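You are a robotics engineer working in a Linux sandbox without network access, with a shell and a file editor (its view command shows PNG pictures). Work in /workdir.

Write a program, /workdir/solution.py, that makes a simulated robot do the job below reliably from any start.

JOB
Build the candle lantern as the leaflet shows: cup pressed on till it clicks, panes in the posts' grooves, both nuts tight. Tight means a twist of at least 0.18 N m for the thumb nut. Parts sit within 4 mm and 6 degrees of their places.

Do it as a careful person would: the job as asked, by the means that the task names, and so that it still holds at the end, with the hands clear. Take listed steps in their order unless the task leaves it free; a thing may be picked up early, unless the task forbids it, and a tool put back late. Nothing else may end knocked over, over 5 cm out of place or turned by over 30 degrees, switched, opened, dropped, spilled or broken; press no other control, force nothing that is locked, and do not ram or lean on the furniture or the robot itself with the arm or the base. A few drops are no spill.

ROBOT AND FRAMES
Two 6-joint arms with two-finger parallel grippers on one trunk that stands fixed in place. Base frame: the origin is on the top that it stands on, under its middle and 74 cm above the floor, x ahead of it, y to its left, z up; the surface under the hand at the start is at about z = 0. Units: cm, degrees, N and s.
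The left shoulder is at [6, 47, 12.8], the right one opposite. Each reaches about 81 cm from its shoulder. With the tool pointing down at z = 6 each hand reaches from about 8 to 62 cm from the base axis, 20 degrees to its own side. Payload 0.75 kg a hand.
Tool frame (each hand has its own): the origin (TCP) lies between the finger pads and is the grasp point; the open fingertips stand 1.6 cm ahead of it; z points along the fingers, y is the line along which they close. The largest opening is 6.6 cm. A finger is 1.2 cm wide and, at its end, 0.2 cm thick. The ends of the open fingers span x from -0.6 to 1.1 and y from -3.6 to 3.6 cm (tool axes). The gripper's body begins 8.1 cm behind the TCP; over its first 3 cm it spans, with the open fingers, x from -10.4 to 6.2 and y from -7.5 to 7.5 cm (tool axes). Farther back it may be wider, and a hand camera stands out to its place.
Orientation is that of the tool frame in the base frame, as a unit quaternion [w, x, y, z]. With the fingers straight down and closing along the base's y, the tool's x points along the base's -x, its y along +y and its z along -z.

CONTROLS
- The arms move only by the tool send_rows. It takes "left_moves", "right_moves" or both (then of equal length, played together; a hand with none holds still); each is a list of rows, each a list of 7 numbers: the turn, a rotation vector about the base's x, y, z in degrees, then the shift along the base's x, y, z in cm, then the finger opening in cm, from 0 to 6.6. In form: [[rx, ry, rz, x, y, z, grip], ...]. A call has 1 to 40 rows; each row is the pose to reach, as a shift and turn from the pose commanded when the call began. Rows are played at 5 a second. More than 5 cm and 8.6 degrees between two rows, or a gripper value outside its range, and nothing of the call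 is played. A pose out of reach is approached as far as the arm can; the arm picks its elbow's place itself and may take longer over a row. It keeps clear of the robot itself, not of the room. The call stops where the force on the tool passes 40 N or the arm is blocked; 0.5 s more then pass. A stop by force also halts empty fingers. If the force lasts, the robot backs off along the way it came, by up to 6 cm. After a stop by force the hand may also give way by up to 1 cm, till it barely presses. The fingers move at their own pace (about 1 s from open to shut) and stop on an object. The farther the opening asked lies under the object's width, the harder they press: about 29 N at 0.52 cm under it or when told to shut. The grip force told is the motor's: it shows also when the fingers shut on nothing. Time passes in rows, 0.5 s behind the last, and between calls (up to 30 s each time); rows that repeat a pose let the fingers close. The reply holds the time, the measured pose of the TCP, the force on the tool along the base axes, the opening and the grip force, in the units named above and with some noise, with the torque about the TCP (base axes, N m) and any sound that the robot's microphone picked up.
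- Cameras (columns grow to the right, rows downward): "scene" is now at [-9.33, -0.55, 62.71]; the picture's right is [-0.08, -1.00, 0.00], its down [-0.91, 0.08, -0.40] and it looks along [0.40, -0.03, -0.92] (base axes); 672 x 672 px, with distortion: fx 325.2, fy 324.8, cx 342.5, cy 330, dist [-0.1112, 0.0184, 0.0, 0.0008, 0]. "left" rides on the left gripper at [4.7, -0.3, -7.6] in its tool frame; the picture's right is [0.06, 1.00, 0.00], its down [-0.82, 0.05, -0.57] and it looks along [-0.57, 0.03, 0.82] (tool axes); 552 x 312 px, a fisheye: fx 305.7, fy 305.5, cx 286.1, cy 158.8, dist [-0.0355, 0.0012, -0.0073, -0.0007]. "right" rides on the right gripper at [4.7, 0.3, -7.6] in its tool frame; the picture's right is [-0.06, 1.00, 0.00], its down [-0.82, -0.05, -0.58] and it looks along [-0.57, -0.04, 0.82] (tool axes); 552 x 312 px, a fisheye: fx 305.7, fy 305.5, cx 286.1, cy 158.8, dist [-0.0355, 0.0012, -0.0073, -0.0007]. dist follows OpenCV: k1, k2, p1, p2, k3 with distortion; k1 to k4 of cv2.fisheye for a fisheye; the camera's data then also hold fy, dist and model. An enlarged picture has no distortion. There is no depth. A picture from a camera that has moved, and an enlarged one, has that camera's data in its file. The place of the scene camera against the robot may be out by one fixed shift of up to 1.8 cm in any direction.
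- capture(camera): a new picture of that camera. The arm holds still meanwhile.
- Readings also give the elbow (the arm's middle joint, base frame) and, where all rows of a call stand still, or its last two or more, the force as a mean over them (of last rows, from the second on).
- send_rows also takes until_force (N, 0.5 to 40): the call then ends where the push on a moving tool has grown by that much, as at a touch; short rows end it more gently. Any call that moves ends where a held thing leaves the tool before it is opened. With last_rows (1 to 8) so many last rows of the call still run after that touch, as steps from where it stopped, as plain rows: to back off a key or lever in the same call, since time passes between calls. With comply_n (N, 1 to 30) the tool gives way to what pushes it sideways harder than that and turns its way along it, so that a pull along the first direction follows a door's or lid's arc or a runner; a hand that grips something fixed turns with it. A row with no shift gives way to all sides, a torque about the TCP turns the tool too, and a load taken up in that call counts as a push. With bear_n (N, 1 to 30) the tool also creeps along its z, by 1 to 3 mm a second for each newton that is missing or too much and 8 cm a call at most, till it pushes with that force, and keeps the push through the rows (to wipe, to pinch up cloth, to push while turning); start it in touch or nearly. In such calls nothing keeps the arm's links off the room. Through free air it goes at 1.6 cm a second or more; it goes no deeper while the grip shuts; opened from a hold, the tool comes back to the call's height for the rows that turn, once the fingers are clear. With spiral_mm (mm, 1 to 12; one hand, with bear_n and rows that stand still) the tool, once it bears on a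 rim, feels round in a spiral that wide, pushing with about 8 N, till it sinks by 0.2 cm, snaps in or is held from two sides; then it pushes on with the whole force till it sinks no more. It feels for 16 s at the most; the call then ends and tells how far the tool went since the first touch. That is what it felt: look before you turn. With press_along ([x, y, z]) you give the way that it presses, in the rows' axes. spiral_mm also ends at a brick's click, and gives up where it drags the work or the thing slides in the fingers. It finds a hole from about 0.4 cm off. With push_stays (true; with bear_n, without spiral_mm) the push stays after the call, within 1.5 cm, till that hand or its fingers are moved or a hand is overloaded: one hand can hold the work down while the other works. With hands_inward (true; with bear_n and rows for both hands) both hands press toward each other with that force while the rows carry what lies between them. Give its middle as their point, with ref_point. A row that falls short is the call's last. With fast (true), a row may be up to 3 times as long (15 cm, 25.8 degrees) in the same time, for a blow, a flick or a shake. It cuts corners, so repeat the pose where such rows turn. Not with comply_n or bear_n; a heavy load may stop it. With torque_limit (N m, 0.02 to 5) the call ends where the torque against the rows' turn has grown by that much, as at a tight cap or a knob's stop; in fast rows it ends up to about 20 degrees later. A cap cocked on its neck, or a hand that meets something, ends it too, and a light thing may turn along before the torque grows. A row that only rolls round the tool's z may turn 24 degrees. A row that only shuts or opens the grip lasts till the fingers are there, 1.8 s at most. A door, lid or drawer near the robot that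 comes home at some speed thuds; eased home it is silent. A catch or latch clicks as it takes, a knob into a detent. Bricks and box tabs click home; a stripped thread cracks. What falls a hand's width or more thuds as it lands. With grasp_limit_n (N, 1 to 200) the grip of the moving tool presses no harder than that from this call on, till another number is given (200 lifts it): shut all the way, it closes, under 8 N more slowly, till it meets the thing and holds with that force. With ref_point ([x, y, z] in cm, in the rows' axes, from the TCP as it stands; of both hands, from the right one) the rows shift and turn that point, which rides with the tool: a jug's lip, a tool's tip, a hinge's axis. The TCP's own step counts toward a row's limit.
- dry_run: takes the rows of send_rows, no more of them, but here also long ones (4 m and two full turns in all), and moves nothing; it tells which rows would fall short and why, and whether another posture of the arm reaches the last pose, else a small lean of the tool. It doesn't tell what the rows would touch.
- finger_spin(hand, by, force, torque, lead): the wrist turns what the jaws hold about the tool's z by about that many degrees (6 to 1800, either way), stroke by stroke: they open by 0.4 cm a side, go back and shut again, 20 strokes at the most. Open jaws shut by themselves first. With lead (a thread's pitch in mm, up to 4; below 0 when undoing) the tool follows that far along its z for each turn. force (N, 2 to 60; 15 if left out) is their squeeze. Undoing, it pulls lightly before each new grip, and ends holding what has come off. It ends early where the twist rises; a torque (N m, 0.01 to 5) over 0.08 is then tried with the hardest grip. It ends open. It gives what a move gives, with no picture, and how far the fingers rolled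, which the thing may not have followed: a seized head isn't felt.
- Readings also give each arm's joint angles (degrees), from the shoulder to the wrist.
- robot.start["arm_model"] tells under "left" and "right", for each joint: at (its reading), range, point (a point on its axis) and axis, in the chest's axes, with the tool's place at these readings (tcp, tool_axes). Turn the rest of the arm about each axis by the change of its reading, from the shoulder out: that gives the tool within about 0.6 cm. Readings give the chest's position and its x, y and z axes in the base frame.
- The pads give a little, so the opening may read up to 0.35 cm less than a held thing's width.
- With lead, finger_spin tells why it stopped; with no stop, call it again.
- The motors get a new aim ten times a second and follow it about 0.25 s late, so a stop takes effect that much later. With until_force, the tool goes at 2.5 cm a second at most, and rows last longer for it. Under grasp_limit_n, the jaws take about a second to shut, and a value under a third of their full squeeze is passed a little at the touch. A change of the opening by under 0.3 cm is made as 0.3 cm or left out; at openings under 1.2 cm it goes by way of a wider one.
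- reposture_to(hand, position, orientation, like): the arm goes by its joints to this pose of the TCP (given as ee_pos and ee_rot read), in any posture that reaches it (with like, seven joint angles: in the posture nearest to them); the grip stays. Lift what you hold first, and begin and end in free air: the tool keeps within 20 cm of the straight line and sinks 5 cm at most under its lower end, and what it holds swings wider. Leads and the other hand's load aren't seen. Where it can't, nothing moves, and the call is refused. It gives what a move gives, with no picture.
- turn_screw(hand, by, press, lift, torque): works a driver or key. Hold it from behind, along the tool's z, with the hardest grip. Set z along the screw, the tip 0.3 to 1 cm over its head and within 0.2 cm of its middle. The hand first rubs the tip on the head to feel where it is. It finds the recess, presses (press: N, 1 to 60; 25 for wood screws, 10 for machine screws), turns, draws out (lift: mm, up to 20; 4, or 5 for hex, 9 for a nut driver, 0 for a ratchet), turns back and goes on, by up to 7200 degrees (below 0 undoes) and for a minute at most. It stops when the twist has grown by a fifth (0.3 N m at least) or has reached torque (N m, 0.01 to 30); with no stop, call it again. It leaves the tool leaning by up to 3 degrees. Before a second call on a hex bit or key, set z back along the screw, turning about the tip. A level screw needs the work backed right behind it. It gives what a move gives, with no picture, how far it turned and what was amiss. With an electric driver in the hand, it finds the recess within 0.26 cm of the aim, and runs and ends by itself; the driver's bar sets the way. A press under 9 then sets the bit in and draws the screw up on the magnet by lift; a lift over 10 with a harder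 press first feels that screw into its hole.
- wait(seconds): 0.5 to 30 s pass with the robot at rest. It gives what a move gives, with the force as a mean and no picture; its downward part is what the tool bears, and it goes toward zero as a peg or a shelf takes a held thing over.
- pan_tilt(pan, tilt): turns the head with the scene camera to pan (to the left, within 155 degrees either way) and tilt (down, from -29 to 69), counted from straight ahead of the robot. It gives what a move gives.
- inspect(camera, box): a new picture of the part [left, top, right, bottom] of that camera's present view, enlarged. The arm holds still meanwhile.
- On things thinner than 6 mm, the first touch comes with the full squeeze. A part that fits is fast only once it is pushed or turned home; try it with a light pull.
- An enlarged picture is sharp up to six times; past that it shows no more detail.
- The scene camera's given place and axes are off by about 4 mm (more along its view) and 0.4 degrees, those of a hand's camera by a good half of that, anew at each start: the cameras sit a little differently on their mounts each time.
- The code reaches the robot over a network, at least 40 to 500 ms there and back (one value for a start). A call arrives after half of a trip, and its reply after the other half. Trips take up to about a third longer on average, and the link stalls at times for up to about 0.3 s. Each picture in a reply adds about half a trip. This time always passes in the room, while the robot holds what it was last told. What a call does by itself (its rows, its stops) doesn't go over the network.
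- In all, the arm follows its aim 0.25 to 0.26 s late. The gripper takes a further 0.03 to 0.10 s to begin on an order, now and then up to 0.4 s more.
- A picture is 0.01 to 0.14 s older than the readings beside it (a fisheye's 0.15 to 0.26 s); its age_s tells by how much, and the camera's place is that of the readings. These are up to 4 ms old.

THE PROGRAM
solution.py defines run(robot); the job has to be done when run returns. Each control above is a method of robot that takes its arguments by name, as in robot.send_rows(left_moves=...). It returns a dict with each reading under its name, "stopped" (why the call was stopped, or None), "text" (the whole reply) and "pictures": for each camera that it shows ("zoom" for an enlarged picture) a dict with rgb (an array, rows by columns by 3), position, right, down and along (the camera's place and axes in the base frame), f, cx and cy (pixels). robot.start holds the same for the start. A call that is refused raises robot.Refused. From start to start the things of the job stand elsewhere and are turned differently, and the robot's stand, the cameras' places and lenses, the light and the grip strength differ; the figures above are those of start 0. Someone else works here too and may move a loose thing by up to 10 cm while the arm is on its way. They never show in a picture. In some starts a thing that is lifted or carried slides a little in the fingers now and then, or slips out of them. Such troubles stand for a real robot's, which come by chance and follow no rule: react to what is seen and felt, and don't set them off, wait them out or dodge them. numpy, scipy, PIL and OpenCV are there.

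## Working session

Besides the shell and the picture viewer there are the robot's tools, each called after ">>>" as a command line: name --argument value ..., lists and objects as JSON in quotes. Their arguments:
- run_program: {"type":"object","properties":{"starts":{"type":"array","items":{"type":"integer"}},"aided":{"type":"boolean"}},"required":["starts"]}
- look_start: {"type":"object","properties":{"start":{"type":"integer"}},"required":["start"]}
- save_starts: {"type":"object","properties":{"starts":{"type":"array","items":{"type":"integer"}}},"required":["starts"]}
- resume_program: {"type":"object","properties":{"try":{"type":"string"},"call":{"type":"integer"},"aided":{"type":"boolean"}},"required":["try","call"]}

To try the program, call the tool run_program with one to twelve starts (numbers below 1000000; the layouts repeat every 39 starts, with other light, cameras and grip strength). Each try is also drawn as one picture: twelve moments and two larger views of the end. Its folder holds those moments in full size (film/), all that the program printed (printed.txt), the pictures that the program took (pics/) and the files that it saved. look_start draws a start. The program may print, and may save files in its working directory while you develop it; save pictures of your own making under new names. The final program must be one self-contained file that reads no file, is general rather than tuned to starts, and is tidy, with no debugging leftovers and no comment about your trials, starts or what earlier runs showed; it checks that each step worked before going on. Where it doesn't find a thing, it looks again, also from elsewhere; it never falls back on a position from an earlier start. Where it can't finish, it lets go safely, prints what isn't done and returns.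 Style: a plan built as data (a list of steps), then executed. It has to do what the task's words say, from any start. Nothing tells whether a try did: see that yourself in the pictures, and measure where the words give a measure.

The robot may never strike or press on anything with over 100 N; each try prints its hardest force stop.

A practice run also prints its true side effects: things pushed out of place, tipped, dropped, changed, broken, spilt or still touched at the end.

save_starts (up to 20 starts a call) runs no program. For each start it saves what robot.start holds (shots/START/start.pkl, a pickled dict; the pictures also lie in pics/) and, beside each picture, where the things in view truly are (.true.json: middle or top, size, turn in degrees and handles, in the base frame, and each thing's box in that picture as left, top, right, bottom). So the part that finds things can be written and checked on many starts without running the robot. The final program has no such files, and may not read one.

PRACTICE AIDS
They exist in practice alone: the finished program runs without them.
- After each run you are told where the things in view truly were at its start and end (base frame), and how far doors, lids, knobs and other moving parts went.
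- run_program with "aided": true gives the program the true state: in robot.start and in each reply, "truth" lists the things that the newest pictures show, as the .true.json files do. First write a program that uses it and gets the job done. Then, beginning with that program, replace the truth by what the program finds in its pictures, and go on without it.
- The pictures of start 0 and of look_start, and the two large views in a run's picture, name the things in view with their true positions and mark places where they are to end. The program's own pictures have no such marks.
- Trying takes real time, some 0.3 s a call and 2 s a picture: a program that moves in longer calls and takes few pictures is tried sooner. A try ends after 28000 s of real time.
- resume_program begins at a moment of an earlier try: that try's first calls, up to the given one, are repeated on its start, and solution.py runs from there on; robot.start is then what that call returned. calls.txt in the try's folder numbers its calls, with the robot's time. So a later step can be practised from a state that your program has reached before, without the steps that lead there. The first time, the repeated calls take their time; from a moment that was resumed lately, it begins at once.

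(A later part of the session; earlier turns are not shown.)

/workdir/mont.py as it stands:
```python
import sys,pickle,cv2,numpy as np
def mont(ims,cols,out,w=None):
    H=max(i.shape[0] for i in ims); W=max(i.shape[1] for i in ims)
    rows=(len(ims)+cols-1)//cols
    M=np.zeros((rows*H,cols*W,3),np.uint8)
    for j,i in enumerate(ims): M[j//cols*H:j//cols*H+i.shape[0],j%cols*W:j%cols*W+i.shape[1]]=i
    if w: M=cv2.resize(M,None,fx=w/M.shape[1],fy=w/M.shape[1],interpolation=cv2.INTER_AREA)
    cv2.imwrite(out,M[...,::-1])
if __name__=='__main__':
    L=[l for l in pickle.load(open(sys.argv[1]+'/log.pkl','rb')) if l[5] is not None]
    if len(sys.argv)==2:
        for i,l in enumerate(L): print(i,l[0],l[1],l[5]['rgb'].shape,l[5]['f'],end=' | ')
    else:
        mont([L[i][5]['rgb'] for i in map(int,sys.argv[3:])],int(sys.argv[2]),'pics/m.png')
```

>>> run_program --starts '[101,102,103,109,113,123,127,132,105,106,107,108]' --aided true

```text
start 101: the program ran to its end; ended at 790 s after 370 calls; force stops 0; side effects: none; picture: runs/062_start101/film.png
truly, at the start (base frame, cm): lantern base middle [42.9, 11.5, 9.5], turned -158.0 degrees; beeswax candle middle [27.6, -33.9, 3.5], turned 71.0 degrees; corner post middle [47.5, 45.4, 8.5], turned -90.0 degrees; glass pane middle [45.5, -9.4, 7.0], turned 0.0 degrees; corner post middle [47.5, 39.8, 8.5], turned 0.0 degrees; glass pane middle [45.5, -14.4, 7.0], turned 0.0 degrees; corner post middle [47.5, 34.2, 8.5], turned -90.0 degrees; glass pane middle [45.5, -19.6, 7.0], turned 0.0 degrees; corner post middle [47.5, 28.6, 8.5], turned 180.0 degrees; glass pane middle [45.5, -24.4, 7.0], turned 0.0 degrees; top frame middle [25.3, 38.4, 0.8], turned 73.0 degrees; copper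 hood middle [29.3, -23.6, 2.8], turned 143.0 degrees; strap handle middle [27.8, -3.9, 3.8], turned -176.0 degrees; candle cup middle [18.4, 13.6, 1.7], turned -92.0 degrees; thumb nut middle [32.8, -14.2, 0.8], turned 159.0 degrees; thumb nut middle [12.7, -3.7, 0.8], turned 47.0 degrees
truly, at the end (base frame, cm): lantern base middle [42.9, 11.5, 9.5], turned -158.0 degrees; beeswax candle middle [29.8, -41.9, 3.5], turned -122.0 degrees; corner post middle [47.5, 45.4, 8.5], turned -90.0 degrees; glass pane middle [45.5, -9.4, 7.0], turned 0.0 degrees; corner post middle [47.5, 39.8, 8.5], turned 0.0 degrees; glass pane middle [45.5, -14.7, 7.0], turned 0.0 degrees; corner post middle [47.5, 34.2, 8.5], turned -90.0 degrees; glass pane middle [45.7, -19.4, 7.0], turned -180.0 degrees; corner post middle [47.5, 28.7, 8.5], turned 180.0 degrees; glass pane middle [45.5, -24.5, 7.0], turned 0.0 degrees; top frame middle [25.3, 38.4, 0.8], turned 73.0 degrees; copper hood middle [26.2, -22.3, 2.8], turned 148.0 degrees; strap handle middle [9.9, -21.7, 3.8], turned -135.0 degrees; candle cup middle [18.4, 13.6, 1.7], turned -92.0 degrees; thumb nut middle [32.7, -14.2, 0.8], turned 159.0 degrees; thumb nut middle [12.7, -3.7, 0.8], turned 47.0 degrees
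strap True True 0
pane True True 0
tidy: the post is not where it was
tidy: the post is not where it was
tidy: the post is not where it was
tidy: the post is not where it was
post False True 0

start 102: the program ran to its end; ended at 492 s after 267 calls; force stops 0; side effects: none; picture: runs/062_start102/film.png
truly, at the start (base frame, cm): lantern base middle [30.2, 12.6, 9.5], turned -90.0 degrees; beeswax candle middle [32.2, -1.1, 3.5], turned -125.0 degrees; corner post middle [47.5, 45.4, 8.5], turned -90.0 degrees; glass pane middle [45.5, -9.4, 7.0], turned 0.0 degrees; corner post middle [47.5, 39.8, 8.5], turned 0.0 degrees; glass pane middle [45.5, -14.4, 7.0], turned 0.0 degrees; corner post middle [47.5, 34.2, 8.5], turned -90.0 degrees; glass pane middle [45.5, -19.6, 7.0], turned 0.0 degrees; corner post middle [47.5, 28.6, 8.5], turned 180.0 degrees; glass pane middle [45.5, -24.4, 7.0], turned 0.0 degrees; top frame middle [31.0, 40.3, 0.8], turned 94.0 degrees; copper hood middle [16.6, -12.4, 2.8], turned 131.0 degrees; strap handle middle [42.8, -34.9, 3.8], turned -148.0 degrees; candle cup middle [16.6, 6.2, 1.7], turned 15.0 degrees; thumb nut middle [42.2, -3.5, 0.8], turned 139.0 degrees; thumb nut middle [56.3, -11.9, 0.8], turned 144.0 degrees
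truly, at the end (base frame, cm): lantern base middle [30.2, 12.6, 9.5], turned -90.0 degrees; beeswax candle middle [32.2, -1.1, 3.5], turned -125.0 degrees; corner post middle [47.5, 45.4, 8.5], turned -90.0 degrees; glass pane middle [45.5, -9.4, 7.0], turned 0.0 degrees; corner post middle [47.5, 39.8, 8.5], turned 0.0 degrees; glass pane middle [45.5, -14.4, 7.0], turned 0.0 degrees; corner post middle [47.5, 34.2, 8.5], turned -90.0 degrees; glass pane middle [45.6, -19.3, 7.0], turned 0.0 degrees; corner post middle [47.5, 28.6, 8.5], turned 180.0 degrees; glass pane middle [45.5, -24.4, 7.0], turned 0.0 degrees; top frame middle [31.0, 40.3, 0.8], turned 94.0 degrees; copper hood middle [16.6, -12.4, 2.8], turned 131.0 degrees; strap handle middle [36.6, -42.4, 3.8], turned 89.0 degrees; candle cup middle [16.6, 6.2, 1.7], turned 15.0 degrees; thumb nut middle [42.2, -3.5, 0.8], turned 139.0 degrees; thumb nut middle [56.3, -11.9, 0.8], turned 144.0 degrees
tidy: the pane is not where it was
tidy: the fingers missed the pane
pane True True 0
post True True 0
strap True True 0

start 103: the program ran to its end; ended at 579 s after 280 calls; force stops 1, the hardest at 44 N; side effects: none; picture: runs/062_start103/film.png
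truly, at the start (base frame, cm): lantern base middle [34.0, 2.0, 9.5], turned -179.0 degrees; beeswax candle middle [15.5, -30.6, 3.5], turned -93.0 degrees; corner post middle [37.5, 35.4, 8.5], turned -90.0 degrees; glass pane middle [35.5, -19.4, 7.0], turned 0.0 degrees; corner post middle [37.5, 29.8, 8.5], turned 0.0 degrees; glass pane middle [35.5, -24.4, 7.0], turned 0.0 degrees; corner post middle [37.5, 24.2, 8.5], turned -90.0 degrees; glass pane middle [35.5, -29.6, 7.0], turned 0.0 degrees; corner post middle [37.5, 18.6, 8.5], turned 180.0 degrees; glass pane middle [35.5, -34.4, 7.0], turned 0.0 degrees; top frame middle [6.8, 21.0, 0.8], turned 137.0 degrees; copper hood middle [2.6, -29.9, 2.8], turned -44.0 degrees; strap handle middle [27.4, -45.4, 3.8], turned 127.0 degrees; candle cup middle [10.9, 1.9, 1.7], turned 97.0 degrees; thumb nut middle [42.7, -8.2, 0.8], turned -166.0 degrees; thumb nut middle [20.8, -22.4, 0.8], turned 127.0 degrees
truly, at the end (base frame, cm): lantern base middle [34.0, 2.0, 9.5], turned -179.0 degrees; beeswax candle middle [15.5, -30.6, 3.5], turned -93.0 degrees; corner post middle [37.5, 35.4, 8.5], turned -90.0 degrees; glass pane middle [35.5, -19.4, 7.0], turned 0.0 degrees; corner post middle [37.5, 29.8, 8.5], turned 0.0 degrees; glass pane middle [16.4, -23.5, 1.8], turned 70.0 degrees; corner post middle [37.5, 24.1, 8.5], turned 0.0 degrees; glass pane middle [35.5, -29.6, 7.0], turned 0.0 degrees; corner post middle [37.5, 18.6, 8.5], turned 180.0 degrees; glass pane middle [35.5, -34.4, 7.0], turned 0.0 degrees; top frame middle [6.8, 21.0, 0.8], turned 137.0 degrees; copper hood middle [2.6, -29.9, 2.8], turned -44.0 degrees; strap handle middle [27.4, -45.5, 3.8], turned 126.0 degrees; candle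 cup middle [10.9, 1.9, 1.7], turned 97.0 degrees; thumb nut middle [42.7, -8.2, 0.8], turned -166.0 degrees; thumb nut middle [16.9, -23.8, 0.8], turned 77.0 degrees
tidy: the pane is not where it was
tidy: the pane is not where it was
tidy: a move was cut short
tidy: the pane is not where it was
pane False True 2
strap True True 2
post True True 2

start 109: the program ran to its end; ended at 176 s after 101 calls; force stops 0; side effects: none; picture: runs/062_start109/film.png
truly, at the start (base frame, cm): lantern base middle [34.9, -0.9, 9.5], turned 16.0 degrees; beeswax candle middle [25.8, -18.2, 3.5], turned -67.0 degrees; corner post middle [42.5, 30.4, 8.5], turned -90.0 degrees; glass pane middle [40.5, -24.4, 7.0], turned 0.0 degrees; corner post middle [42.5, 24.8, 8.5], turned 0.0 degrees; glass pane middle [40.5, -29.4, 7.0], turned 0.0 degrees; corner post middle [42.5, 19.2, 8.5], turned -90.0 degrees; glass pane middle [40.5, -34.6, 7.0], turned 0.0 degrees; corner post middle [42.5, 13.6, 8.5], turned 180.0 degrees; glass pane middle [40.5, -39.4, 7.0], turned 0.0 degrees; top frame middle [15.9, 30.4, 0.8], turned 8.0 degrees; copper hood middle [40.9, -17.0, 2.8], turned 171.0 degrees; strap handle middle [52.8, -48.1, 3.8], turned -169.0 degrees; candle cup middle [13.5, -13.7, 1.7], turned 33.0 degrees; thumb nut middle [21.4, -24.2, 0.8], turned -105.0 degrees; thumb nut middle [27.2, -41.3, 0.8], turned -110.0 degrees
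truly, at the end (base frame, cm): lantern base middle [34.9, -0.9, 9.5], turned 16.0 degrees; beeswax candle middle [25.8, -18.2, 3.5], turned -67.0 degrees; corner post middle [42.5, 30.4, 8.5], turned -90.0 degrees; glass pane middle [40.5, -24.4, 7.0], turned 0.0 degrees; corner post middle [42.5, 24.8, 8.5], turned 0.0 degrees; glass pane middle [40.5, -29.4, 7.0], turned 0.0 degrees; corner post middle [42.5, 19.2, 8.5], turned -90.0 degrees; glass pane middle [40.5, -34.6, 7.0], turned 0.0 degrees; corner post middle [42.5, 13.7, 8.5], turned 180.0 degrees; glass pane middle [40.5, -39.5, 7.0], turned 0.0 degrees; top frame middle [15.9, 30.4, 0.8], turned 8.0 degrees; copper hood middle [40.9, -17.0, 2.8], turned 171.0 degrees; strap handle middle [52.3, -48.1, 3.8], turned -169.0 degrees; candle cup middle [13.5, -13.7, 1.7], turned 33.0 degrees; thumb nut middle [21.4, -24.2, 0.8], turned -105.0 degrees; thumb nut middle [27.2, -41.3, 0.8], turned -110.0 degrees
post True True 0
strap True True 0
pane True True 0

start 113: the program ran to its end; ended at 258 s after 132 calls; force stops 0; side effects: none; picture: runs/062_start113/film.png
truly, at the start (base frame, cm): lantern base middle [44.0, 1.9, 9.5], turned -84.0 degrees; beeswax candle middle [30.3, 1.3, 3.5], turned 127.0 degrees; corner post middle [42.5, 40.4, 8.5], turned -90.0 degrees; glass pane middle [40.5, -14.4, 7.0], turned 0.0 degrees; corner post middle [42.5, 34.8, 8.5], turned 0.0 degrees; glass pane middle [40.5, -19.4, 7.0], turned 0.0 degrees; corner post middle [42.5, 29.2, 8.5], turned -90.0 degrees; glass pane middle [40.5, -24.6, 7.0], turned 0.0 degrees; corner post middle [42.5, 23.6, 8.5], turned 180.0 degrees; glass pane middle [40.5, -29.4, 7.0], turned 0.0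 degrees; top frame middle [13.6, 25.1, 0.8], turned -26.0 degrees; copper hood middle [26.4, -6.9, 2.8], turned 172.0 degrees; strap handle middle [25.9, -33.5, 3.8], turned -95.0 degrees; candle cup middle [30.9, 11.2, 1.7], turned -69.0 degrees; thumb nut middle [41.6, -39.2, 0.8], turned -79.0 degrees; thumb nut middle [5.9, -28.2, 0.8], turned 150.0 degrees
truly, at the end (base frame, cm): lantern base middle [44.0, 1.9, 9.5], turned -84.0 degrees; beeswax candle middle [30.3, 1.3, 3.5], turned 127.0 degrees; corner post middle [42.5, 40.4, 8.5], turned -90.0 degrees; glass pane middle [40.5, -14.4, 7.0], turned 0.0 degrees; corner post middle [42.5, 34.8, 8.5], turned 0.0 degrees; glass pane middle [40.4, -19.4, 7.0], turned 0.0 degrees; corner post middle [42.5, 29.2, 8.5], turned -90.0 degrees; glass pane middle [40.5, -24.6, 7.0], turned 0.0 degrees; corner post middle [42.5, 23.6, 8.5], turned 180.0 degrees; glass pane middle [40.5, -29.4, 7.0], turned 0.0 degrees; top frame middle [13.6, 25.1, 0.8], turned -26.0 degrees; copper hood middle [26.4, -6.9, 2.8], turned 172.0 degrees; strap handle middle [19.9, -24.0, 3.8], turned 0.0 degrees; candle cup middle [30.9, 11.2, 1.7], turned -69.0 degrees; thumb nut middle [41.6, -39.2, 0.8], turned -79.0 degrees; thumb nut middle [5.9, -28.2, 0.8], turned 150.0 degrees
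pane True True 0
strap True True 0
post True True 0

start 123: the program ran to its end; ended at 634 s after 362 calls; force stops 0; side effects: none; picture: runs/062_start123/film.png
truly, at the start (base frame, cm): lantern base middle [27.8, -1.3, 9.5], turned -66.0 degrees; beeswax candle middle [-0.2, -20.8, 3.5], turned -116.0 degrees; corner post middle [37.5, 35.4, 8.5], turned -90.0 degrees; glass pane middle [35.5, -19.4, 7.0], turned 0.0 degrees; corner post middle [37.5, 29.8, 8.5], turned 0.0 degrees; glass pane middle [35.5, -24.4, 7.0], turned 0.0 degrees; corner post middle [37.5, 24.2, 8.5], turned -90.0 degrees; glass pane middle [35.5, -29.6, 7.0], turned 0.0 degrees; corner post middle [37.5, 18.6, 8.5], turned 180.0 degrees; glass pane middle [35.5, -34.4, 7.0], turned 0.0 degrees; top frame middle [12.9, 28.6, 0.8], turned -163.0 degrees; copper hood middle [9.3, -9.0, 2.8], turned 21.0 degrees; strap handle middle [27.0, -42.6, 3.8], turned 156.0 degrees; candle cup middle [10.5, 9.7, 1.7], turned -143.0 degrees; thumb nut middle [6.3, -27.2, 0.8], turned 90.0 degrees; thumb nut middle [21.7, -28.0, 0.8], turned 59.0 degrees
truly, at the end (base frame, cm): lantern base middle [27.8, -1.3, 9.5], turned -66.0 degrees; beeswax candle middle [-0.2, -20.8, 3.5], turned -116.0 degrees; corner post middle [37.5, 35.4, 8.5], turned -90.0 degrees; glass pane middle [35.5, -19.4, 7.0], turned 0.0 degrees; corner post middle [37.5, 29.8, 8.5], turned 0.0 degrees; glass pane middle [35.5, -24.4, 7.0], turned 0.0 degrees; corner post middle [37.5, 24.2, 8.5], turned -89.0 degrees; glass pane middle [35.4, -29.3, 7.0], turned 0.0 degrees; corner post middle [37.5, 18.6, 8.5], turned 180.0 degrees; glass pane middle [35.5, -34.4, 7.0], turned 0.0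 degrees; top frame middle [12.9, 28.6, 0.8], turned -163.0 degrees; copper hood middle [9.3, -9.0, 2.8], turned 21.0 degrees; strap handle middle [30.2, -49.8, 3.8], turned -135.0 degrees; candle cup middle [10.5, 9.7, 1.7], turned -143.0 degrees; thumb nut middle [6.3, -27.2, 0.8], turned 90.0 degrees; thumb nut middle [46.1, -45.9, 0.8], turned -26.0 degrees
post True True 0
pane True True 0
strap True True 0

start 127: the program ran to its end; ended at 324 s after 162 calls; force stops 0; side effects: none; picture: runs/062_start127/film.png
truly, at the start (base frame, cm): lantern base middle [26.9, 5.8, 9.5], turned -163.0 degrees; beeswax candle middle [19.5, -25.1, 3.5], turned 160.0 degrees; corner post middle [47.5, 35.4, 8.5], turned -90.0 degrees; glass pane middle [45.5, -19.4, 7.0], turned 0.0 degrees; corner post middle [47.5, 29.8, 8.5], turned 0.0 degrees; glass pane middle [45.5, -24.4, 7.0], turned 0.0 degrees; corner post middle [47.5, 24.2, 8.5], turned -90.0 degrees; glass pane middle [45.5, -29.6, 7.0], turned 0.0 degrees; corner post middle [47.5, 18.6, 8.5], turned 180.0 degrees; glass pane middle [45.5, -34.4, 7.0], turned 0.0 degrees; top frame middle [25.1, 36.8, 0.8], turned 55.0 degrees; copper hood middle [31.4, -23.6, 2.8], turned -161.0 degrees; strap handle middle [55.8, -25.5, 3.8], turned -90.0 degrees; candle cup middle [48.4, 2.8, 1.7], turned -167.0 degrees; thumb nut middle [22.8, -30.6, 0.8], turned 29.0 degrees; thumb nut middle [41.5, -12.6, 0.8], turned 129.0 degrees
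truly, at the end (base frame, cm): lantern base middle [26.9, 5.8, 9.5], turned -163.0 degrees; beeswax candle middle [19.5, -25.1, 3.5], turned 160.0 degrees; corner post middle [47.5, 35.4, 8.5], turned -94.0 degrees; glass pane middle [45.5, -19.4, 7.0], turned 0.0 degrees; corner post middle [47.5, 29.8, 8.5], turned 0.0 degrees; glass pane middle [45.5, -24.4, 7.0], turned 0.0 degrees; corner post middle [47.5, 24.2, 8.5], turned -90.0 degrees; glass pane middle [45.6, -29.7, 7.0], turned 0.0 degrees; corner post middle [47.5, 18.6, 8.5], turned 180.0 degrees; glass pane middle [45.5, -34.4, 7.0], turned 0.0 degrees; top frame middle [25.1, 36.8, 0.8], turned 55.0 degrees; copper hood middle [31.4, -23.6, 2.8], turned -161.0 degrees; strap handle middle [31.3, -50.1, 3.8], turned 44.0 degrees; candle cup middle [48.4, 2.8, 1.7], turned -167.0 degrees; thumb nut middle [22.8, -30.6, 0.8], turned 29.0 degrees; thumb nut middle [41.5, -12.6, 0.8], turned 129.0 degrees
pane True True 0
post True True 0
strap True True 0

start 132: the program ran to its end; ended at 381 s after 196 calls; force stops 0; side effects: none; picture: runs/062_start132/film.png
truly, at the start (base frame, cm): lantern base middle [43.1, 9.0, 9.5], turned 100.0 degrees; beeswax candle middle [9.5, -16.7, 3.5], turned -107.0 degrees; corner post middle [42.5, 40.4, 8.5], turned -90.0 degrees; glass pane middle [40.5, -14.4, 7.0], turned 0.0 degrees; corner post middle [42.5, 34.8, 8.5], turned 0.0 degrees; glass pane middle [40.5, -19.4, 7.0], turned 0.0 degrees; corner post middle [42.5, 29.2, 8.5], turned -90.0 degrees; glass pane middle [40.5, -24.6, 7.0], turned 0.0 degrees; corner post middle [42.5, 23.6, 8.5], turned 180.0 degrees; glass pane middle [40.5, -29.4, 7.0], turned 0.0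 degrees; top frame middle [19.0, 22.0, 0.8], turned 4.0 degrees; copper hood middle [22.6, -33.7, 2.8], turned -89.0 degrees; strap handle middle [17.7, 1.7, 3.8], turned -116.0 degrees; candle cup middle [34.1, 44.4, 1.7], turned -50.0 degrees; thumb nut middle [50.3, -17.1, 0.8], turned 63.0 degrees; thumb nut middle [30.0, -8.1, 0.8], turned -29.0 degrees
truly, at the end (base frame, cm): lantern base middle [43.1, 9.0, 9.5], turned 100.0 degrees; beeswax candle middle [9.5, -16.7, 3.5], turned -107.0 degrees; corner post middle [42.5, 40.4, 8.5], turned -90.0 degrees; glass pane middle [40.3, -14.5, 7.0], turned 0.0 degrees; corner post middle [42.5, 34.8, 8.5], turned 0.0 degrees; glass pane middle [50.7, -12.9, 2.4], turned -81.0 degrees; corner post middle [42.5, 29.2, 8.5], turned -91.0 degrees; glass pane middle [40.5, -24.6, 7.0], turned 0.0 degrees; corner post middle [42.5, 23.6, 8.5], turned 180.0 degrees; glass pane middle [40.5, -29.4, 7.0], turned 0.0 degrees; top frame middle [19.0, 22.0, 0.8], turned 4.0 degrees; copper hood middle [22.6, -33.7, 2.8], turned -89.0 degrees; strap handle middle [17.8, 1.5, 3.8], turned -116.0 degrees; candle cup middle [34.1, 44.4, 1.7], turned -50.0 degrees; thumb nut middle [50.3, -17.1, 0.8], turned 63.0 degrees; thumb nut middle [30.0, -8.1, 0.8], turned -29.0 degrees
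post True True 0
tidy: there is no room to pull the pane clear
tidy: there is no room to pull the pane clear
tidy: there is no room to pull the pane clear
tidy: there is no room to pull the pane clear
pane False True 1
  return _methods._mean(a, axis=axis, dtype=dtype,
  ret = um.true_divide(
strap True True 1

start 105: the program ran to its end; ended at 317 s after 155 calls; force stops 0; side effects: none; picture: runs/062_start105/film.png
truly, at the start (base frame, cm): lantern base middle [45.2, 7.1, 9.5], turned -77.0 degrees; beeswax candle middle [32.6, 17.2, 3.5], turned -64.0 degrees; corner post middle [47.5, 45.4, 8.5], turned -90.0 degrees; glass pane middle [45.5, -9.4, 7.0], turned 0.0 degrees; corner post middle [47.5, 39.8, 8.5], turned 0.0 degrees; glass pane middle [45.5, -14.4, 7.0], turned 0.0 degrees; corner post middle [47.5, 34.2, 8.5], turned -90.0 degrees; glass pane middle [45.5, -19.6, 7.0], turned 0.0 degrees; corner post middle [47.5, 28.6, 8.5], turned 180.0 degrees; glass pane middle [45.5, -24.4, 7.0], turned 0.0 degrees; top frame middle [35.2, 32.0, 0.8], turned -87.0 degrees; copper hood middle [18.0, -16.4, 2.8], turned 80.0 degrees; strap handle middle [35.7, -25.5, 3.8], turned -89.0 degrees; candle cup middle [29.0, 9.4, 1.7], turned 27.0 degrees; thumb nut middle [28.1, -23.2, 0.8], turned 129.0 degrees; thumb nut middle [9.2, -20.0, 0.8], turned 143.0 degrees
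truly, at the end (base frame, cm): lantern base middle [45.2, 7.1, 9.5], turned -77.0 degrees; beeswax candle middle [32.6, 17.2, 3.5], turned -64.0 degrees; corner post middle [47.5, 45.4, 8.5], turned -90.0 degrees; glass pane middle [45.5, -9.4, 7.0], turned 0.0 degrees; corner post middle [47.5, 39.8, 8.5], turned 0.0 degrees; glass pane middle [45.5, -14.4, 7.0], turned 0.0 degrees; corner post middle [47.5, 34.2, 8.5], turned -90.0 degrees; glass pane middle [45.5, -19.6, 7.0], turned 0.0 degrees; corner post middle [47.5, 28.6, 8.5], turned 180.0 degrees; glass pane middle [45.4, -24.5, 7.0], turned 0.0 degrees; top frame middle [35.2, 32.0, 0.8], turned -87.0 degrees; copper hood middle [18.0, -16.4, 2.8], turned 80.0 degrees; strap handle middle [40.0, -44.1, 3.8], turned -90.0 degrees; candle cup middle [29.0, 9.4, 1.7], turned 27.0 degrees; thumb nut middle [28.1, -23.2, 0.8], turned 129.0 degrees; thumb nut middle [9.2, -20.0, 0.8], turned 143.0 degrees
tidy: the left hand does not reach
strap True True 0
post True True 0
pane True True 0

start 106: the program ran to its end; ended at 267 s after 149 calls; force stops 0; side effects: none; picture: runs/062_start106/film.png
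truly, at the start (base frame, cm): lantern base middle [42.6, 6.7, 9.5], turned -111.0 degrees; beeswax candle middle [29.9, 5.5, 3.5], turned -91.0 degrees; corner post middle [47.5, 45.4, 8.5], turned -90.0 degrees; glass pane middle [45.5, -9.4, 7.0], turned 0.0 degrees; corner post middle [47.5, 39.8, 8.5], turned 0.0 degrees; glass pane middle [45.5, -14.4, 7.0], turned 0.0 degrees; corner post middle [47.5, 34.2, 8.5], turned -90.0 degrees; glass pane middle [45.5, -19.6, 7.0], turned 0.0 degrees; corner post middle [47.5, 28.6, 8.5], turned 180.0 degrees; glass pane middle [45.5, -24.4, 7.0], turned 0.0 degrees; top frame middle [27.4, 41.3, 0.8], turned 0.0 degrees; copper hood middle [15.9, -31.0, 2.8], turned 110.0 degrees; strap handle middle [32.3, -21.9, 3.8], turned 79.0 degrees; candle cup middle [15.8, 4.8, 1.7], turned -93.0 degrees; thumb nut middle [15.9, -15.2, 0.8], turned -8.0 degrees; thumb nut middle [38.7, -38.4, 0.8], turned 27.0 degrees
truly, at the end (base frame, cm): lantern base middle [42.6, 6.7, 9.5], turned -111.0 degrees; beeswax candle middle [29.9, 5.5, 3.5], turned -91.0 degrees; corner post middle [47.5, 45.4, 8.5], turned 1.0 degrees; glass pane middle [45.5, -9.4, 7.0], turned 0.0 degrees; corner post middle [47.5, 39.8, 8.5], turned 0.0 degrees; glass pane middle [45.5, -14.4, 7.0], turned 0.0 degrees; corner post middle [47.5, 34.2, 8.5], turned -90.0 degrees; glass pane middle [45.5, -19.6, 7.0], turned 0.0 degrees; corner post middle [47.5, 28.6, 8.5], turned 180.0 degrees; glass pane middle [45.4, -24.3, 7.0], turned 0.0 degrees; top frame middle [27.4, 41.3, 0.8], turned 0.0 degrees; copper hood middle [15.9, -31.0, 2.8], turned 110.0 degrees; strap handle middle [32.5, -21.8, 3.8], turned 79.0 degrees; candle cup middle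 [15.8, 4.8, 1.7], turned -93.0 degrees; thumb nut middle [15.9, -15.2, 0.8], turned -8.0 degrees; thumb nut middle [38.7, -38.4, 0.8], turned 27.0 degrees
post True True 0
strap True True 0
pane True True 0

start 107: the program ran to its end; ended at 309 s after 181 calls; force stops 0; side effects: none; picture: runs/062_start107/film.png
truly, at the start (base frame, cm): lantern base middle [45.0, 6.4, 9.5], turned -77.0 degrees; beeswax candle middle [25.5, -23.7, 3.5], turned 45.0 degrees; corner post middle [47.5, 45.4, 8.5], turned -90.0 degrees; glass pane middle [45.5, -9.4, 7.0], turned 0.0 degrees; corner post middle [47.5, 39.8, 8.5], turned 0.0 degrees; glass pane middle [45.5, -14.4, 7.0], turned 0.0 degrees; corner post middle [47.5, 34.2, 8.5], turned -90.0 degrees; glass pane middle [45.5, -19.6, 7.0], turned 0.0 degrees; corner post middle [47.5, 28.6, 8.5], turned 180.0 degrees; glass pane middle [45.5, -24.4, 7.0], turned 0.0 degrees; top frame middle [31.6, 42.1, 0.8], turned 9.0 degrees; copper hood middle [31.8, -12.9, 2.8], turned 178.0 degrees; strap handle middle [43.5, -39.1, 3.8], turned -113.0 degrees; candle cup middle [20.7, -4.8, 1.7], turned 31.0 degrees; thumb nut middle [35.4, -26.6, 0.8], turned 168.0 degrees; thumb nut middle [13.6, -17.9, 0.8], turned -1.0 degrees
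truly, at the end (base frame, cm): lantern base middle [45.0, 6.4, 9.5], turned -77.0 degrees; beeswax candle middle [25.5, -23.7, 3.5], turned 45.0 degrees; corner post middle [47.5, 45.4, 8.5], turned -90.0 degrees; glass pane middle [45.5, -9.4, 7.0], turned 0.0 degrees; corner post middle [47.5, 39.8, 8.5], turned 0.0 degrees; glass pane middle [45.5, -14.4, 7.0], turned 0.0 degrees; corner post middle [47.5, 34.2, 8.5], turned -90.0 degrees; glass pane middle [45.5, -19.3, 7.0], turned 0.0 degrees; corner post middle [47.5, 28.6, 8.5], turned 180.0 degrees; glass pane middle [34.6, -23.8, 1.7], turned 47.0 degrees; top frame middle [31.6, 42.1, 0.8], turned 9.0 degrees; copper hood middle [31.6, -12.6, 2.8], turned 180.0 degrees; strap handle middle [43.9, -38.9, 3.8], turned -113.0 degrees; candle cup middle [20.7, -4.8, 1.7], turned 31.0 degrees; thumb nut middle [32.6, -29.4, 0.8], turned -168.0 degrees; thumb nut middle [13.6, -17.9, 0.8], turned -1.0 degrees
tidy: there is no room to pull the pane clear
tidy: there is no room to pull the pane clear
tidy: there is no room to pull the pane clear
tidy: there is no room to pull the pane clear
pane False True 1
post True True 1
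strap True True 1

start 108: the program ran to its end; ended at 329 s after 169 calls; force stops 0; side effects: none; picture: runs/062_start108/film.png
truly, at the start (base frame, cm): lantern base middle [43.6, -0.7, 9.5], turned -126.0 degrees; beeswax candle middle [18.9, -33.8, 3.5], turned 70.0 degrees; corner post middle [47.5, 35.4, 8.5], turned -90.0 degrees; glass pane middle [45.5, -19.4, 7.0], turned 0.0 degrees; corner post middle [47.5, 29.8, 8.5], turned 0.0 degrees; glass pane middle [45.5, -24.4, 7.0], turned 0.0 degrees; corner post middle [47.5, 24.2, 8.5], turned -90.0 degrees; glass pane middle [45.5, -29.6, 7.0], turned 0.0 degrees; corner post middle [47.5, 18.6, 8.5], turned 180.0 degrees; glass pane middle [45.5, -34.4, 7.0], turned 0.0 degrees; top frame middle [18.8, 27.9, 0.8], turned -62.0 degrees; copper hood middle [22.9, -10.1, 2.8], turned -152.0 degrees; strap handle middle [36.2, -29.7, 3.8], turned -93.0 degrees; candle cup middle [15.0, 3.0, 1.7], turned 114.0 degrees; thumb nut middle [7.0, -11.0, 0.8], turned 146.0 degrees; thumb nut middle [27.8, -26.2, 0.8], turned 131.0 degrees
truly, at the end (base frame, cm): lantern base middle [43.6, -0.7, 9.5], turned -126.0 degrees; beeswax candle middle [18.9, -33.8, 3.5], turned 70.0 degrees; corner post middle [47.5, 35.4, 8.5], turned -90.0 degrees; glass pane middle [45.7, -19.4, 7.0], turned 0.0 degrees; corner post middle [47.5, 29.8, 8.5], turned 0.0 degrees; glass pane middle [45.5, -24.4, 7.0], turned 0.0 degrees; corner post middle [47.5, 24.2, 8.5], turned -90.0 degrees; glass pane middle [45.7, -29.3, 7.0], turned 0.0 degrees; corner post middle [47.5, 18.6, 8.5], turned 180.0 degrees; glass pane middle [45.5, -34.4, 7.0], turned 0.0 degrees; top frame middle [18.8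, 27.9, 0.8], turned -62.0 degrees; copper hood middle [22.9, -10.1, 2.8], turned -152.0 degrees; strap handle middle [38.7, -29.5, 3.8], turned -90.0 degrees; candle cup middle [15.0, 3.0, 1.7], turned 114.0 degrees; thumb nut middle [7.0, -11.0, 0.8], turned 146.0 degrees; thumb nut middle [27.8, -26.2, 0.8], turned 131.0 degrees
tidy: there is no way to stand the strap up
tidy: there is no way to stand the strap up
tidy: there is no way to stand the strap up
tidy: there is no way to stand the strap up
strap False True 1
pane True True 1
post True True 1
```

```bash
cd /workdir && for s in 101 102 103 105 106 107 108 109 113 123 127 132; do echo "== $s"; grep -E "DROPPED|TRUE|STAND|RESULT|PRINT|STOPPED" runs/062_start$s/log.txt | sed -e 's/np.float64//g' | cut -c1-150 | awk '{k=$3 $4 $5; if (k!=last || $3!="PRINT") print; last=k}' | grep -v "RESULT.*True True missing \[\] \[\]" | head -14; done | head -120
```

```text
== 101
[56 121s] DROPPED strap 0 [27.86 -4.39  2.06]
[63 130s] TRUE [('handle', [37.1, -24.0, 2.5], 67)]
[69 148s] STAND strap (34.01 -24.12 0.70 y-92.2 l66.3) right 2.3 (42.00 -40.00 1.11 y-90.0 l91.5) tilt 2.0
[99 206s] STAND strap (41.99 -39.86 1.11 y-91.2 l91.5) right 3.0 (10.00 -22.00 0.00 y-135.0 l0.0) tilt 34.0
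[140 292s] DROPPED pane 6 [ 31.85 -17.32  17.32]
[149 299s] TRUE [('candle', [29.6, -41.2, 1.1], 90), ('s pane', [32.0, -29.1, 0.2], 90)]
[155 320s] STAND candle (27.56 -38.70 1.05 y39.4 l90.0) right 2.7 (30.00 -42.00 -0.20 y-45.0 l0.0) tilt 45.0
[181 373s] STAND pane (36.16 -24.18 0.29 y141.1 l89.7)
[193 407s] STAND pane (41.90 -29.96 0.16 y-38.9 l90.0)
[207 440s] STAND pane (41.44 -32.28 0.16 y-38.2 l90.0)
[220 473s] STAND pane (49.09 -32.19 0.16 y-37.4 l90.0)
[243 518s] STAND pane (52.30 -33.25 0.16 y-0.6 l90.0)
[256 545s] STAND pane (45.78 -28.42 0.16 y-0.7 l90.0)
[330 703s] DROPPED post 2 [42.19 20.6   9.29]
== 102
[74 152s] DROPPED pane 1 [ 46.1  -18.73  11.22]
[79 159s] TRUE [('s pane', [44.5, -19.3, 7.9], 17)]
[85 172s] STAND pane (52.89 -22.22 4.35 y-165.5 l51.4) right 2.9 (45.16 -19.30 0.50 y-180.0 l0.0) tilt 39.0
[91 182s] PRINT tidy: the pane is not where it was
[95 191s] STAND pane (52.66 -22.21 4.41 y-166.4 l51.6) right 3.1 (45.16 -19.30 0.50 y0.0 l0.0) tilt 28.0
[115 225s] PRINT tidy: the fingers missed the pane
[133 265s] STAND pane (46.51 -19.63 1.39 y179.7 l18.0) right 1.4 (45.16 -19.30 0.50 y-180.0 l0.0) tilt 9.0
[190 351s] RESULT pane True True missing ['nut'] []
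[209 386s] DROPPED post 2 [48.41 45.55 15.81]
[215 395s] TRUE []
[219 400s] RESULT post True True missing ['nut'] []
[232 423s] DROPPED strap 0 [ 42.48 -34.58   2.64]
[237 429s] TRUE [('handle', [43.1, -36.0, 1.0], 92)]
[237 429s] STAND strap (41.10 -32.32 1.11 y22.5 l91.5) right 3.4 (36.00 -42.00 0.00 y-90.0 l0.0) tilt 34.0
== 103
[54 107s] DROPPED pane 4 [ 34.91 -22.72  16.56]
[60 113s] TRUE [('s pane', [16.9, -20.4, 1.3], 90), ('mb nut', [17.1, -22.9, 0.8], 180)]
[71 139s] STAND pane (23.10 -19.01 1.45 y-75.2 l90.2)
[75 152s] PRINT tidy: the pane is not where it was
[83 171s] STAND pane (23.38 -19.09 0.16 y-74.8 l90.0)
[109 228s] STAND pane (24.09 -24.55 0.16 y-90.1 l90.0)
[113 238s] PRINT tidy: the pane is not where it was
[128 276s] STAND pane (22.36 -26.13 1.75 y70.4 l89.4)
[137 314s] STOPPED stopped in row 4 (right hand): the force on the tool passed its limit at 44 N (the readings are from after the stop); the commanded
[137 314s] PRINT tidy: a move was cut short
[146 332s] STAND pane (22.94 -26.41 0.16 y-109.8 l90.0)
[150 345s] PRINT tidy: the pane is not where it was
[156 356s] RESULT pane False True missing ['nut'] [('s pane', [16.4, -23.5, 1.8], 90), ('mb nut', [16.9, -23.8, 0.8], 180)]
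[169 381s] DROPPED strap 0 [ 27.32 -45.56   2.54]
== 105
[58 124s] DROPPED strap 5 [ 28.6  -10.52  13.43]
[66 132s] TRUE [('handle', [33.0, -15.9, 1.0], 92)]
[66 132s] STAND strap (36.61 -15.57 1.11 y-88.4 l91.5) left 5.3 (10.00 22.00 0.00 y180.0 l0.0) tilt 58.0
[75 158s] PRINT tidy: the left hand does not reach
[86 184s] STAND strap (36.12 -15.43 1.11 y-87.4 l91.5) right 5.5 (40.00 -44.00 0.00 y-90.0 l0.0) tilt 46.0
[126 266s] DROPPED post 2 [48.63 45.54 15.64]
[132 275s] TRUE []
[147 304s] DROPPED pane 0 [ 45.33 -24.32   3.78]
[152 312s] TRUE []
== 106
[56 111s] DROPPED post 7 [45.9  36.2  20.81]
[60 118s] TRUE [('r post', [48.8, 52.6, 2.3], 100)]
[66 129s] STAND post (47.09 46.61 3.50 y95.1 l100.3) left 4.0 (46.70 45.75 2.00 y90.0 l0.0) tilt 38.0
[117 219s] DROPPED strap 0 [ 31.85 -21.62   2.41]
[124 227s] TRUE []
[141 256s] DROPPED pane 1 [ 45.47 -23.97  11.12]
[146 263s] TRUE []
== 107
[53 105s] DROPPED pane 5 [ 42.08 -19.25  16.59]
[68 112s] TRUE [('s pane', [38.3, -23.0, 2.3], 102)]
[74 131s] STAND pane (34.21 -18.56 1.00 y48.7 l77.6)
[100 173s] STAND pane (42.05 -27.99 3.27 y-131.4 l100.2)
[128 225s] STAND pane (30.39 -19.24 0.80 y47.4 l81.0)
[128 225s] PRINT tidy: there is no room to pull the pane clear
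[130 231s] STAND pane (30.39 -19.24 0.80 y47.4 l81.0)
[130 231s] PRINT tidy: there is no room to pull the pane clear
[131 231s] STAND pane (30.39 -19.24 0.80 y47.4 l81.0)
[131 231s] PRINT tidy: there is no room to pull the pane clear
[132 231s] STAND pane (30.39 -19.24 0.80 y47.4 l81.0)
[132 231s] PRINT tidy: there is no room to pull the pane clear
[134 231s] RESULT pane False True missing [] [('s pane', [34.6, -23.8, 1.7], 99)]
[151 266s] DROPPED post 1 [42.81 24.5   9.15]
== 108
[55 125s] DROPPED strap 5 [ 34.44 -20.65  12.57]
[63 132s] TRUE [('handle', [38.7, -29.5, 3.8], 32)]
[63 132s] STAND strap (70.10 -25.92 1.11 y161.0 l91.5)
[63 132s] PRINT tidy: there is no way to stand the strap up
[65 140s] STAND strap (70.10 -25.92 1.11 y161.0 l91.5)
[65 140s] PRINT tidy: there is no way to stand the strap up
[66 140s] STAND strap (70.10 -25.92 1.11 y161.0 l91.5)
[66 140s] PRINT tidy: there is no way to stand the strap up
[67 140s] STAND strap (70.10 -25.92 1.11 y161.0 l91.5)
[67 140s] PRINT tidy: there is no way to stand the strap up
[69 140s] RESULT strap False True missing [] [('handle', [38.7, -29.5, 3.8], 32)]
[83 174s] DROPPED pane 0 [ 46.29 -19.2    4.06]
[88 182s] TRUE [('s pane', [44.4, -19.7, 7.9], 17), ('handle', [38.7, -29.5, 3.8], 32)]
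[94 196s] STAND pane (47.09 -19.33 1.64 y179.7 l17.2) right 1.3 (46.27 -19.23 0.50 y-180.0 l0.0) tilt 9.0
== 109
[56 107s] DROPPED post 0 [42.83 13.53  5.66]
[61 114s] TRUE []
[75 136s] DROPPED strap 1 [ 52.82 -48.3    8.77]
[80 143s] TRUE []
[93 166s] DROPPED pane 2 [ 38.58 -39.52  10.42]
[98 172s] TRUE []
== 113
[55 113s] DROPPED pane 2 [ 41.04 -19.24  13.85]
[60 120s] TRUE []
[74 145s] DROPPED strap 4 [ 28.21 -17.65  12.16]
[79 152s] TRUE [('handle', [28.7, -23.9, 1.0], 92)]
[79 152s] STAND strap (32.54 -23.22 1.11 y-82.1 l91.5) right 4.8 (20.00 -24.00 0.00 y0.0 l0.0) tilt 34.0
[122 243s] DROPPED post 2 [43.18 28.92 14.9 ]
[128 252s] TRUE []
== 123
[55 102s] DROPPED post 1 [37.74 23.79 12.16]
[60 108s] TRUE []
[73 129s] DROPPED pane 5 [ 34.98 -27.31  20.17]
[85 134s] TRUE [('s pane', [15.5, -27.7, 0.2], 90), ('mb nut', [22.1, -29.8, 1.3], 90)]
[91 152s] STAND nut (21.97 -29.10 1.28 y-7.5 l90.0) right 2.0 (46.00 -46.00 1.28 y-45.0 l90.0) tilt 0.0
[116 196s] STAND nut (46.24 -46.09 1.28 y-45.0 l90.0) right 3.6 (46.00 -46.00 0.00 y-45.0 l0.0) tilt 33.0
[144 240s] STAND pane (18.85 -22.55 0.14 y-34.6 l89.5)
[158 273s] STAND pane (22.32 -22.61 0.16 y-34.4 l90.0)
[170 297s] STAND pane (25.49 -22.68 0.16 y-34.3 l90.0)
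[196 352s] STAND pane (22.72 -19.10 0.16 y-79.1 l90.0)
[222 402s] STAND pane (23.23 -18.11 0.16 y-89.7 l90.0)
```

```bash
cd /workdir && sed -n '/DROPPED post/,$p' runs/062_start101/log.txt | grep -v "still" | cut -c1-170 | head -24; echo; grep -n "nut" runs/062_start102/log.txt | cut -c1-130 | sed -n 1,40p | grep -v "close\|hunt" | tail -22; python3 - <<'EOF'
from mont import mont
import cv2,glob
ims=[]
for r,n in (('132',None),('107',128),('103',128),('101',None)):
    fs=sorted(glob.glob('runs/062_start%s/ov/*.jpg'%r))
    hs=sorted(int(f.split('_')[-1][:-4]) for f in glob.glob('runs/062_start%s/hunt_*.pkl'%r))
    print(r,hs)
EOF
```

```text
[330 703s] DROPPED post 2 [42.19 20.6   9.29]
[332 709s] ===== press the cup on dropped post cpu 68 rss 438 20:04
[335 712s] TRUE []
[339 719s] look l OK post 0.73/138 post r 0.65/86 post 0.79/106 post 0.47/96 | hand [ 0.01 -0.05  0.   -0.06  0.03 -0.1 ] 0.4s
[339 719s] hunt post 0.51 0.74 428 [48.05 28.68  8.4 ] 1.0
[339 719s] hunt post 0.39 0.75 397 [47.57 28.41  9.44] 9.0
[339 719s] hunt post 0.24 0.75 165 [48.11 28.97  6.36] 39.0
[339 719s] hunt post 0.32 0.72 249 [49.35 28.95  8.34] 28.0
[339 719s] hunt post 0.24 0.75 142 [50.98 29.74  6.5 ] 65.0
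[339 719s] hunt post 0.2 0.76 193 [50.32 30.39  4.26] 60.0
[339 719s] look l OK post 0.51/426 | hand [-0.   -0.   -0.    0.01  0.    0.01] | post [-0.   -0.   -0.02  0.03 -0.06 -0.04] 0.2s
[341 726s] look l OK post 0.73/94 post r 0.66/41 post 0.78/86 post 0.00/0 | hand [-0.02  0.07  0.05 -0.1  -0.08  0.08] 0.3s
[341 726s] hunt post 0.51 0.82 362 [48.02 28.66  8.39] 0.0
[341 726s] hunt post 0.45 0.9 273 [48.25 28.45  8.28] 3.0
[341 726s] hunt post 0.32 0.86 262 [48.18 29.17  9.08] 15.0
[341 726s] hunt post 0.5 0.85 218 [48.22 28.47  8.61] 4.0
[341 726s] hunt post 0.37 0.78 275 [49.08 29.41  9.81] 24.0
[341 726s] hunt post 0.34 0.81 252 [49.63 28.98  8.25] 25.0
[341 726s] hunt post 0.19 0.73 247 [49.27 29.86  5.54] 59.0
[341 726s] look l OK post 0.58/191 | hand [-0. -0.  0. -0. -0. -0.] | post [ 0.12  0.03 -0.22 -0.48  1.08 -1.52] 0.1s
[341 726s] STAND post (48.66 28.68 1.90 y-59.3 l3.3) left 2.1 (47.71 28.41 2.00 y180.0 l0.0) tilt 5.0
[344 735s] look l FAIL post 0.46/251 | hand [0. 0. 0. 0. 0. 0.] | post [0. 0. 0. 0. 0. 0.] 0.6s
[344 735s] PRINT tidy: the post is not where it was
[348 744s] STAND post (48.66 28.68 1.90 y-59.3 l3.3) left 2.1 (47.71 28.41 2.00 y180.0 l0.0) tilt 5.0

25:[15 8s] nut 0 0.77 0.43 [ 57.04 -12.3 ] 0.0
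53:[45 95s] still nut 0.67 1.0 [0.01 0.01]
68:[79 159s] still nut 0.69 1.0 [0.01 0.02]
99:[95 191s] still nut 0.68 1.0 [0.01 0.03]
113:[123 244s] still nut 0.68 1.0 [0. 0.]
115:[127 250s] look r OK pane 0.60/80 pane r 0.68/99 pane 0.51/48 nut 0.65/19 | hand [ 0.08 -0.02 -0.06  0.17 -0.01  0.02] 0.4s
160:[189 351s] still nut 0.67 1.0 [0.   0.01]
161:[190 351s] RESULT pane True True missing ['nut'] []
177:[215 395s] still nut 0.66 1.0 [0.   0.01]
187:[218 400s] still nut 0.66 1.0 [0.   0.01]
188:[219 400s] RESULT post True True missing ['nut'] []
200:[236 429s] still nut 0.67 1.0 [0.   0.01]
217:[266 491s] still nut 0.68 1.0 [0.01 0.04]
218:[267 491s] RESULT strap True True missing ['nut'] []
132 [94, 96, 104, 108, 112, 114, 123, 127, 131, 140, 144, 148, 183, 187, 191]
107 [72, 74, 98, 100, 126, 128]
103 [64, 69, 71, 83, 121, 126, 128, 146, 179, 215, 220, 222]
101 [67, 69, 153, 155, 339, 341]
```

```bash
cd /workdir && grep -E "DROPPED|TRUE|STAND|RESULT|PRINT|STOPPED|MOVE" runs/062_start132/log.txt | cut -c1-150 | sed -n 5,16p; python3 - <<'EOF'
from x1 import *
ims=[]
for r,n in (('132',96),('107',74),('107',128),('103',71),('103',128),('108',0)):
    if n: ims.append(cv2.imread('runs/062_start%s/ov/%04d.jpg'%(r,n)))
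ims=[cv2.resize(i,None,fx=330/i.shape[0],fy=330/i.shape[0]) for i in ims]
w=max(i.shape[1] for i in ims); ims=[np.pad(i,((0,0),(0,w-i.shape[1]),(0,0))) for i in ims]+[np.zeros((330,w,3),np.uint8)]
cv2.imwrite('o.jpg',np.vstack([np.hstack(ims[k:k+2]) for k in (0,2,4)]))
EOF
```

```text
[90 175s] TRUE [('s pane', [50.7, -12.9, 2.4], 98)]
[96 188s] STAND pane (57.11 -11.89 1.55 y98.8 l81.6)
[96 188s] PRINT tidy: there is no room to pull the pane clear
[114 228s] STAND pane (57.11 -11.89 1.55 y98.8 l81.6)
[114 228s] PRINT tidy: there is no room to pull the pane clear
[131 262s] STAND pane (57.11 -11.89 1.55 y98.8 l81.6)
[131 262s] PRINT tidy: there is no room to pull the pane clear
[148 296s] STAND pane (57.11 -11.89 1.55 y98.8 l81.6)
[148 296s] PRINT tidy: there is no room to pull the pane clear
[155 302s] RESULT pane False True missing ['nut'] [('s pane', [50.7, -12.9, 2.4], 98)]
[170 334s] DROPPED strap 2 [20.38 -1.35 11.03]
[179 343s] TRUE [('s pane', [50.7, -12.9, 2.4], 98)]
```

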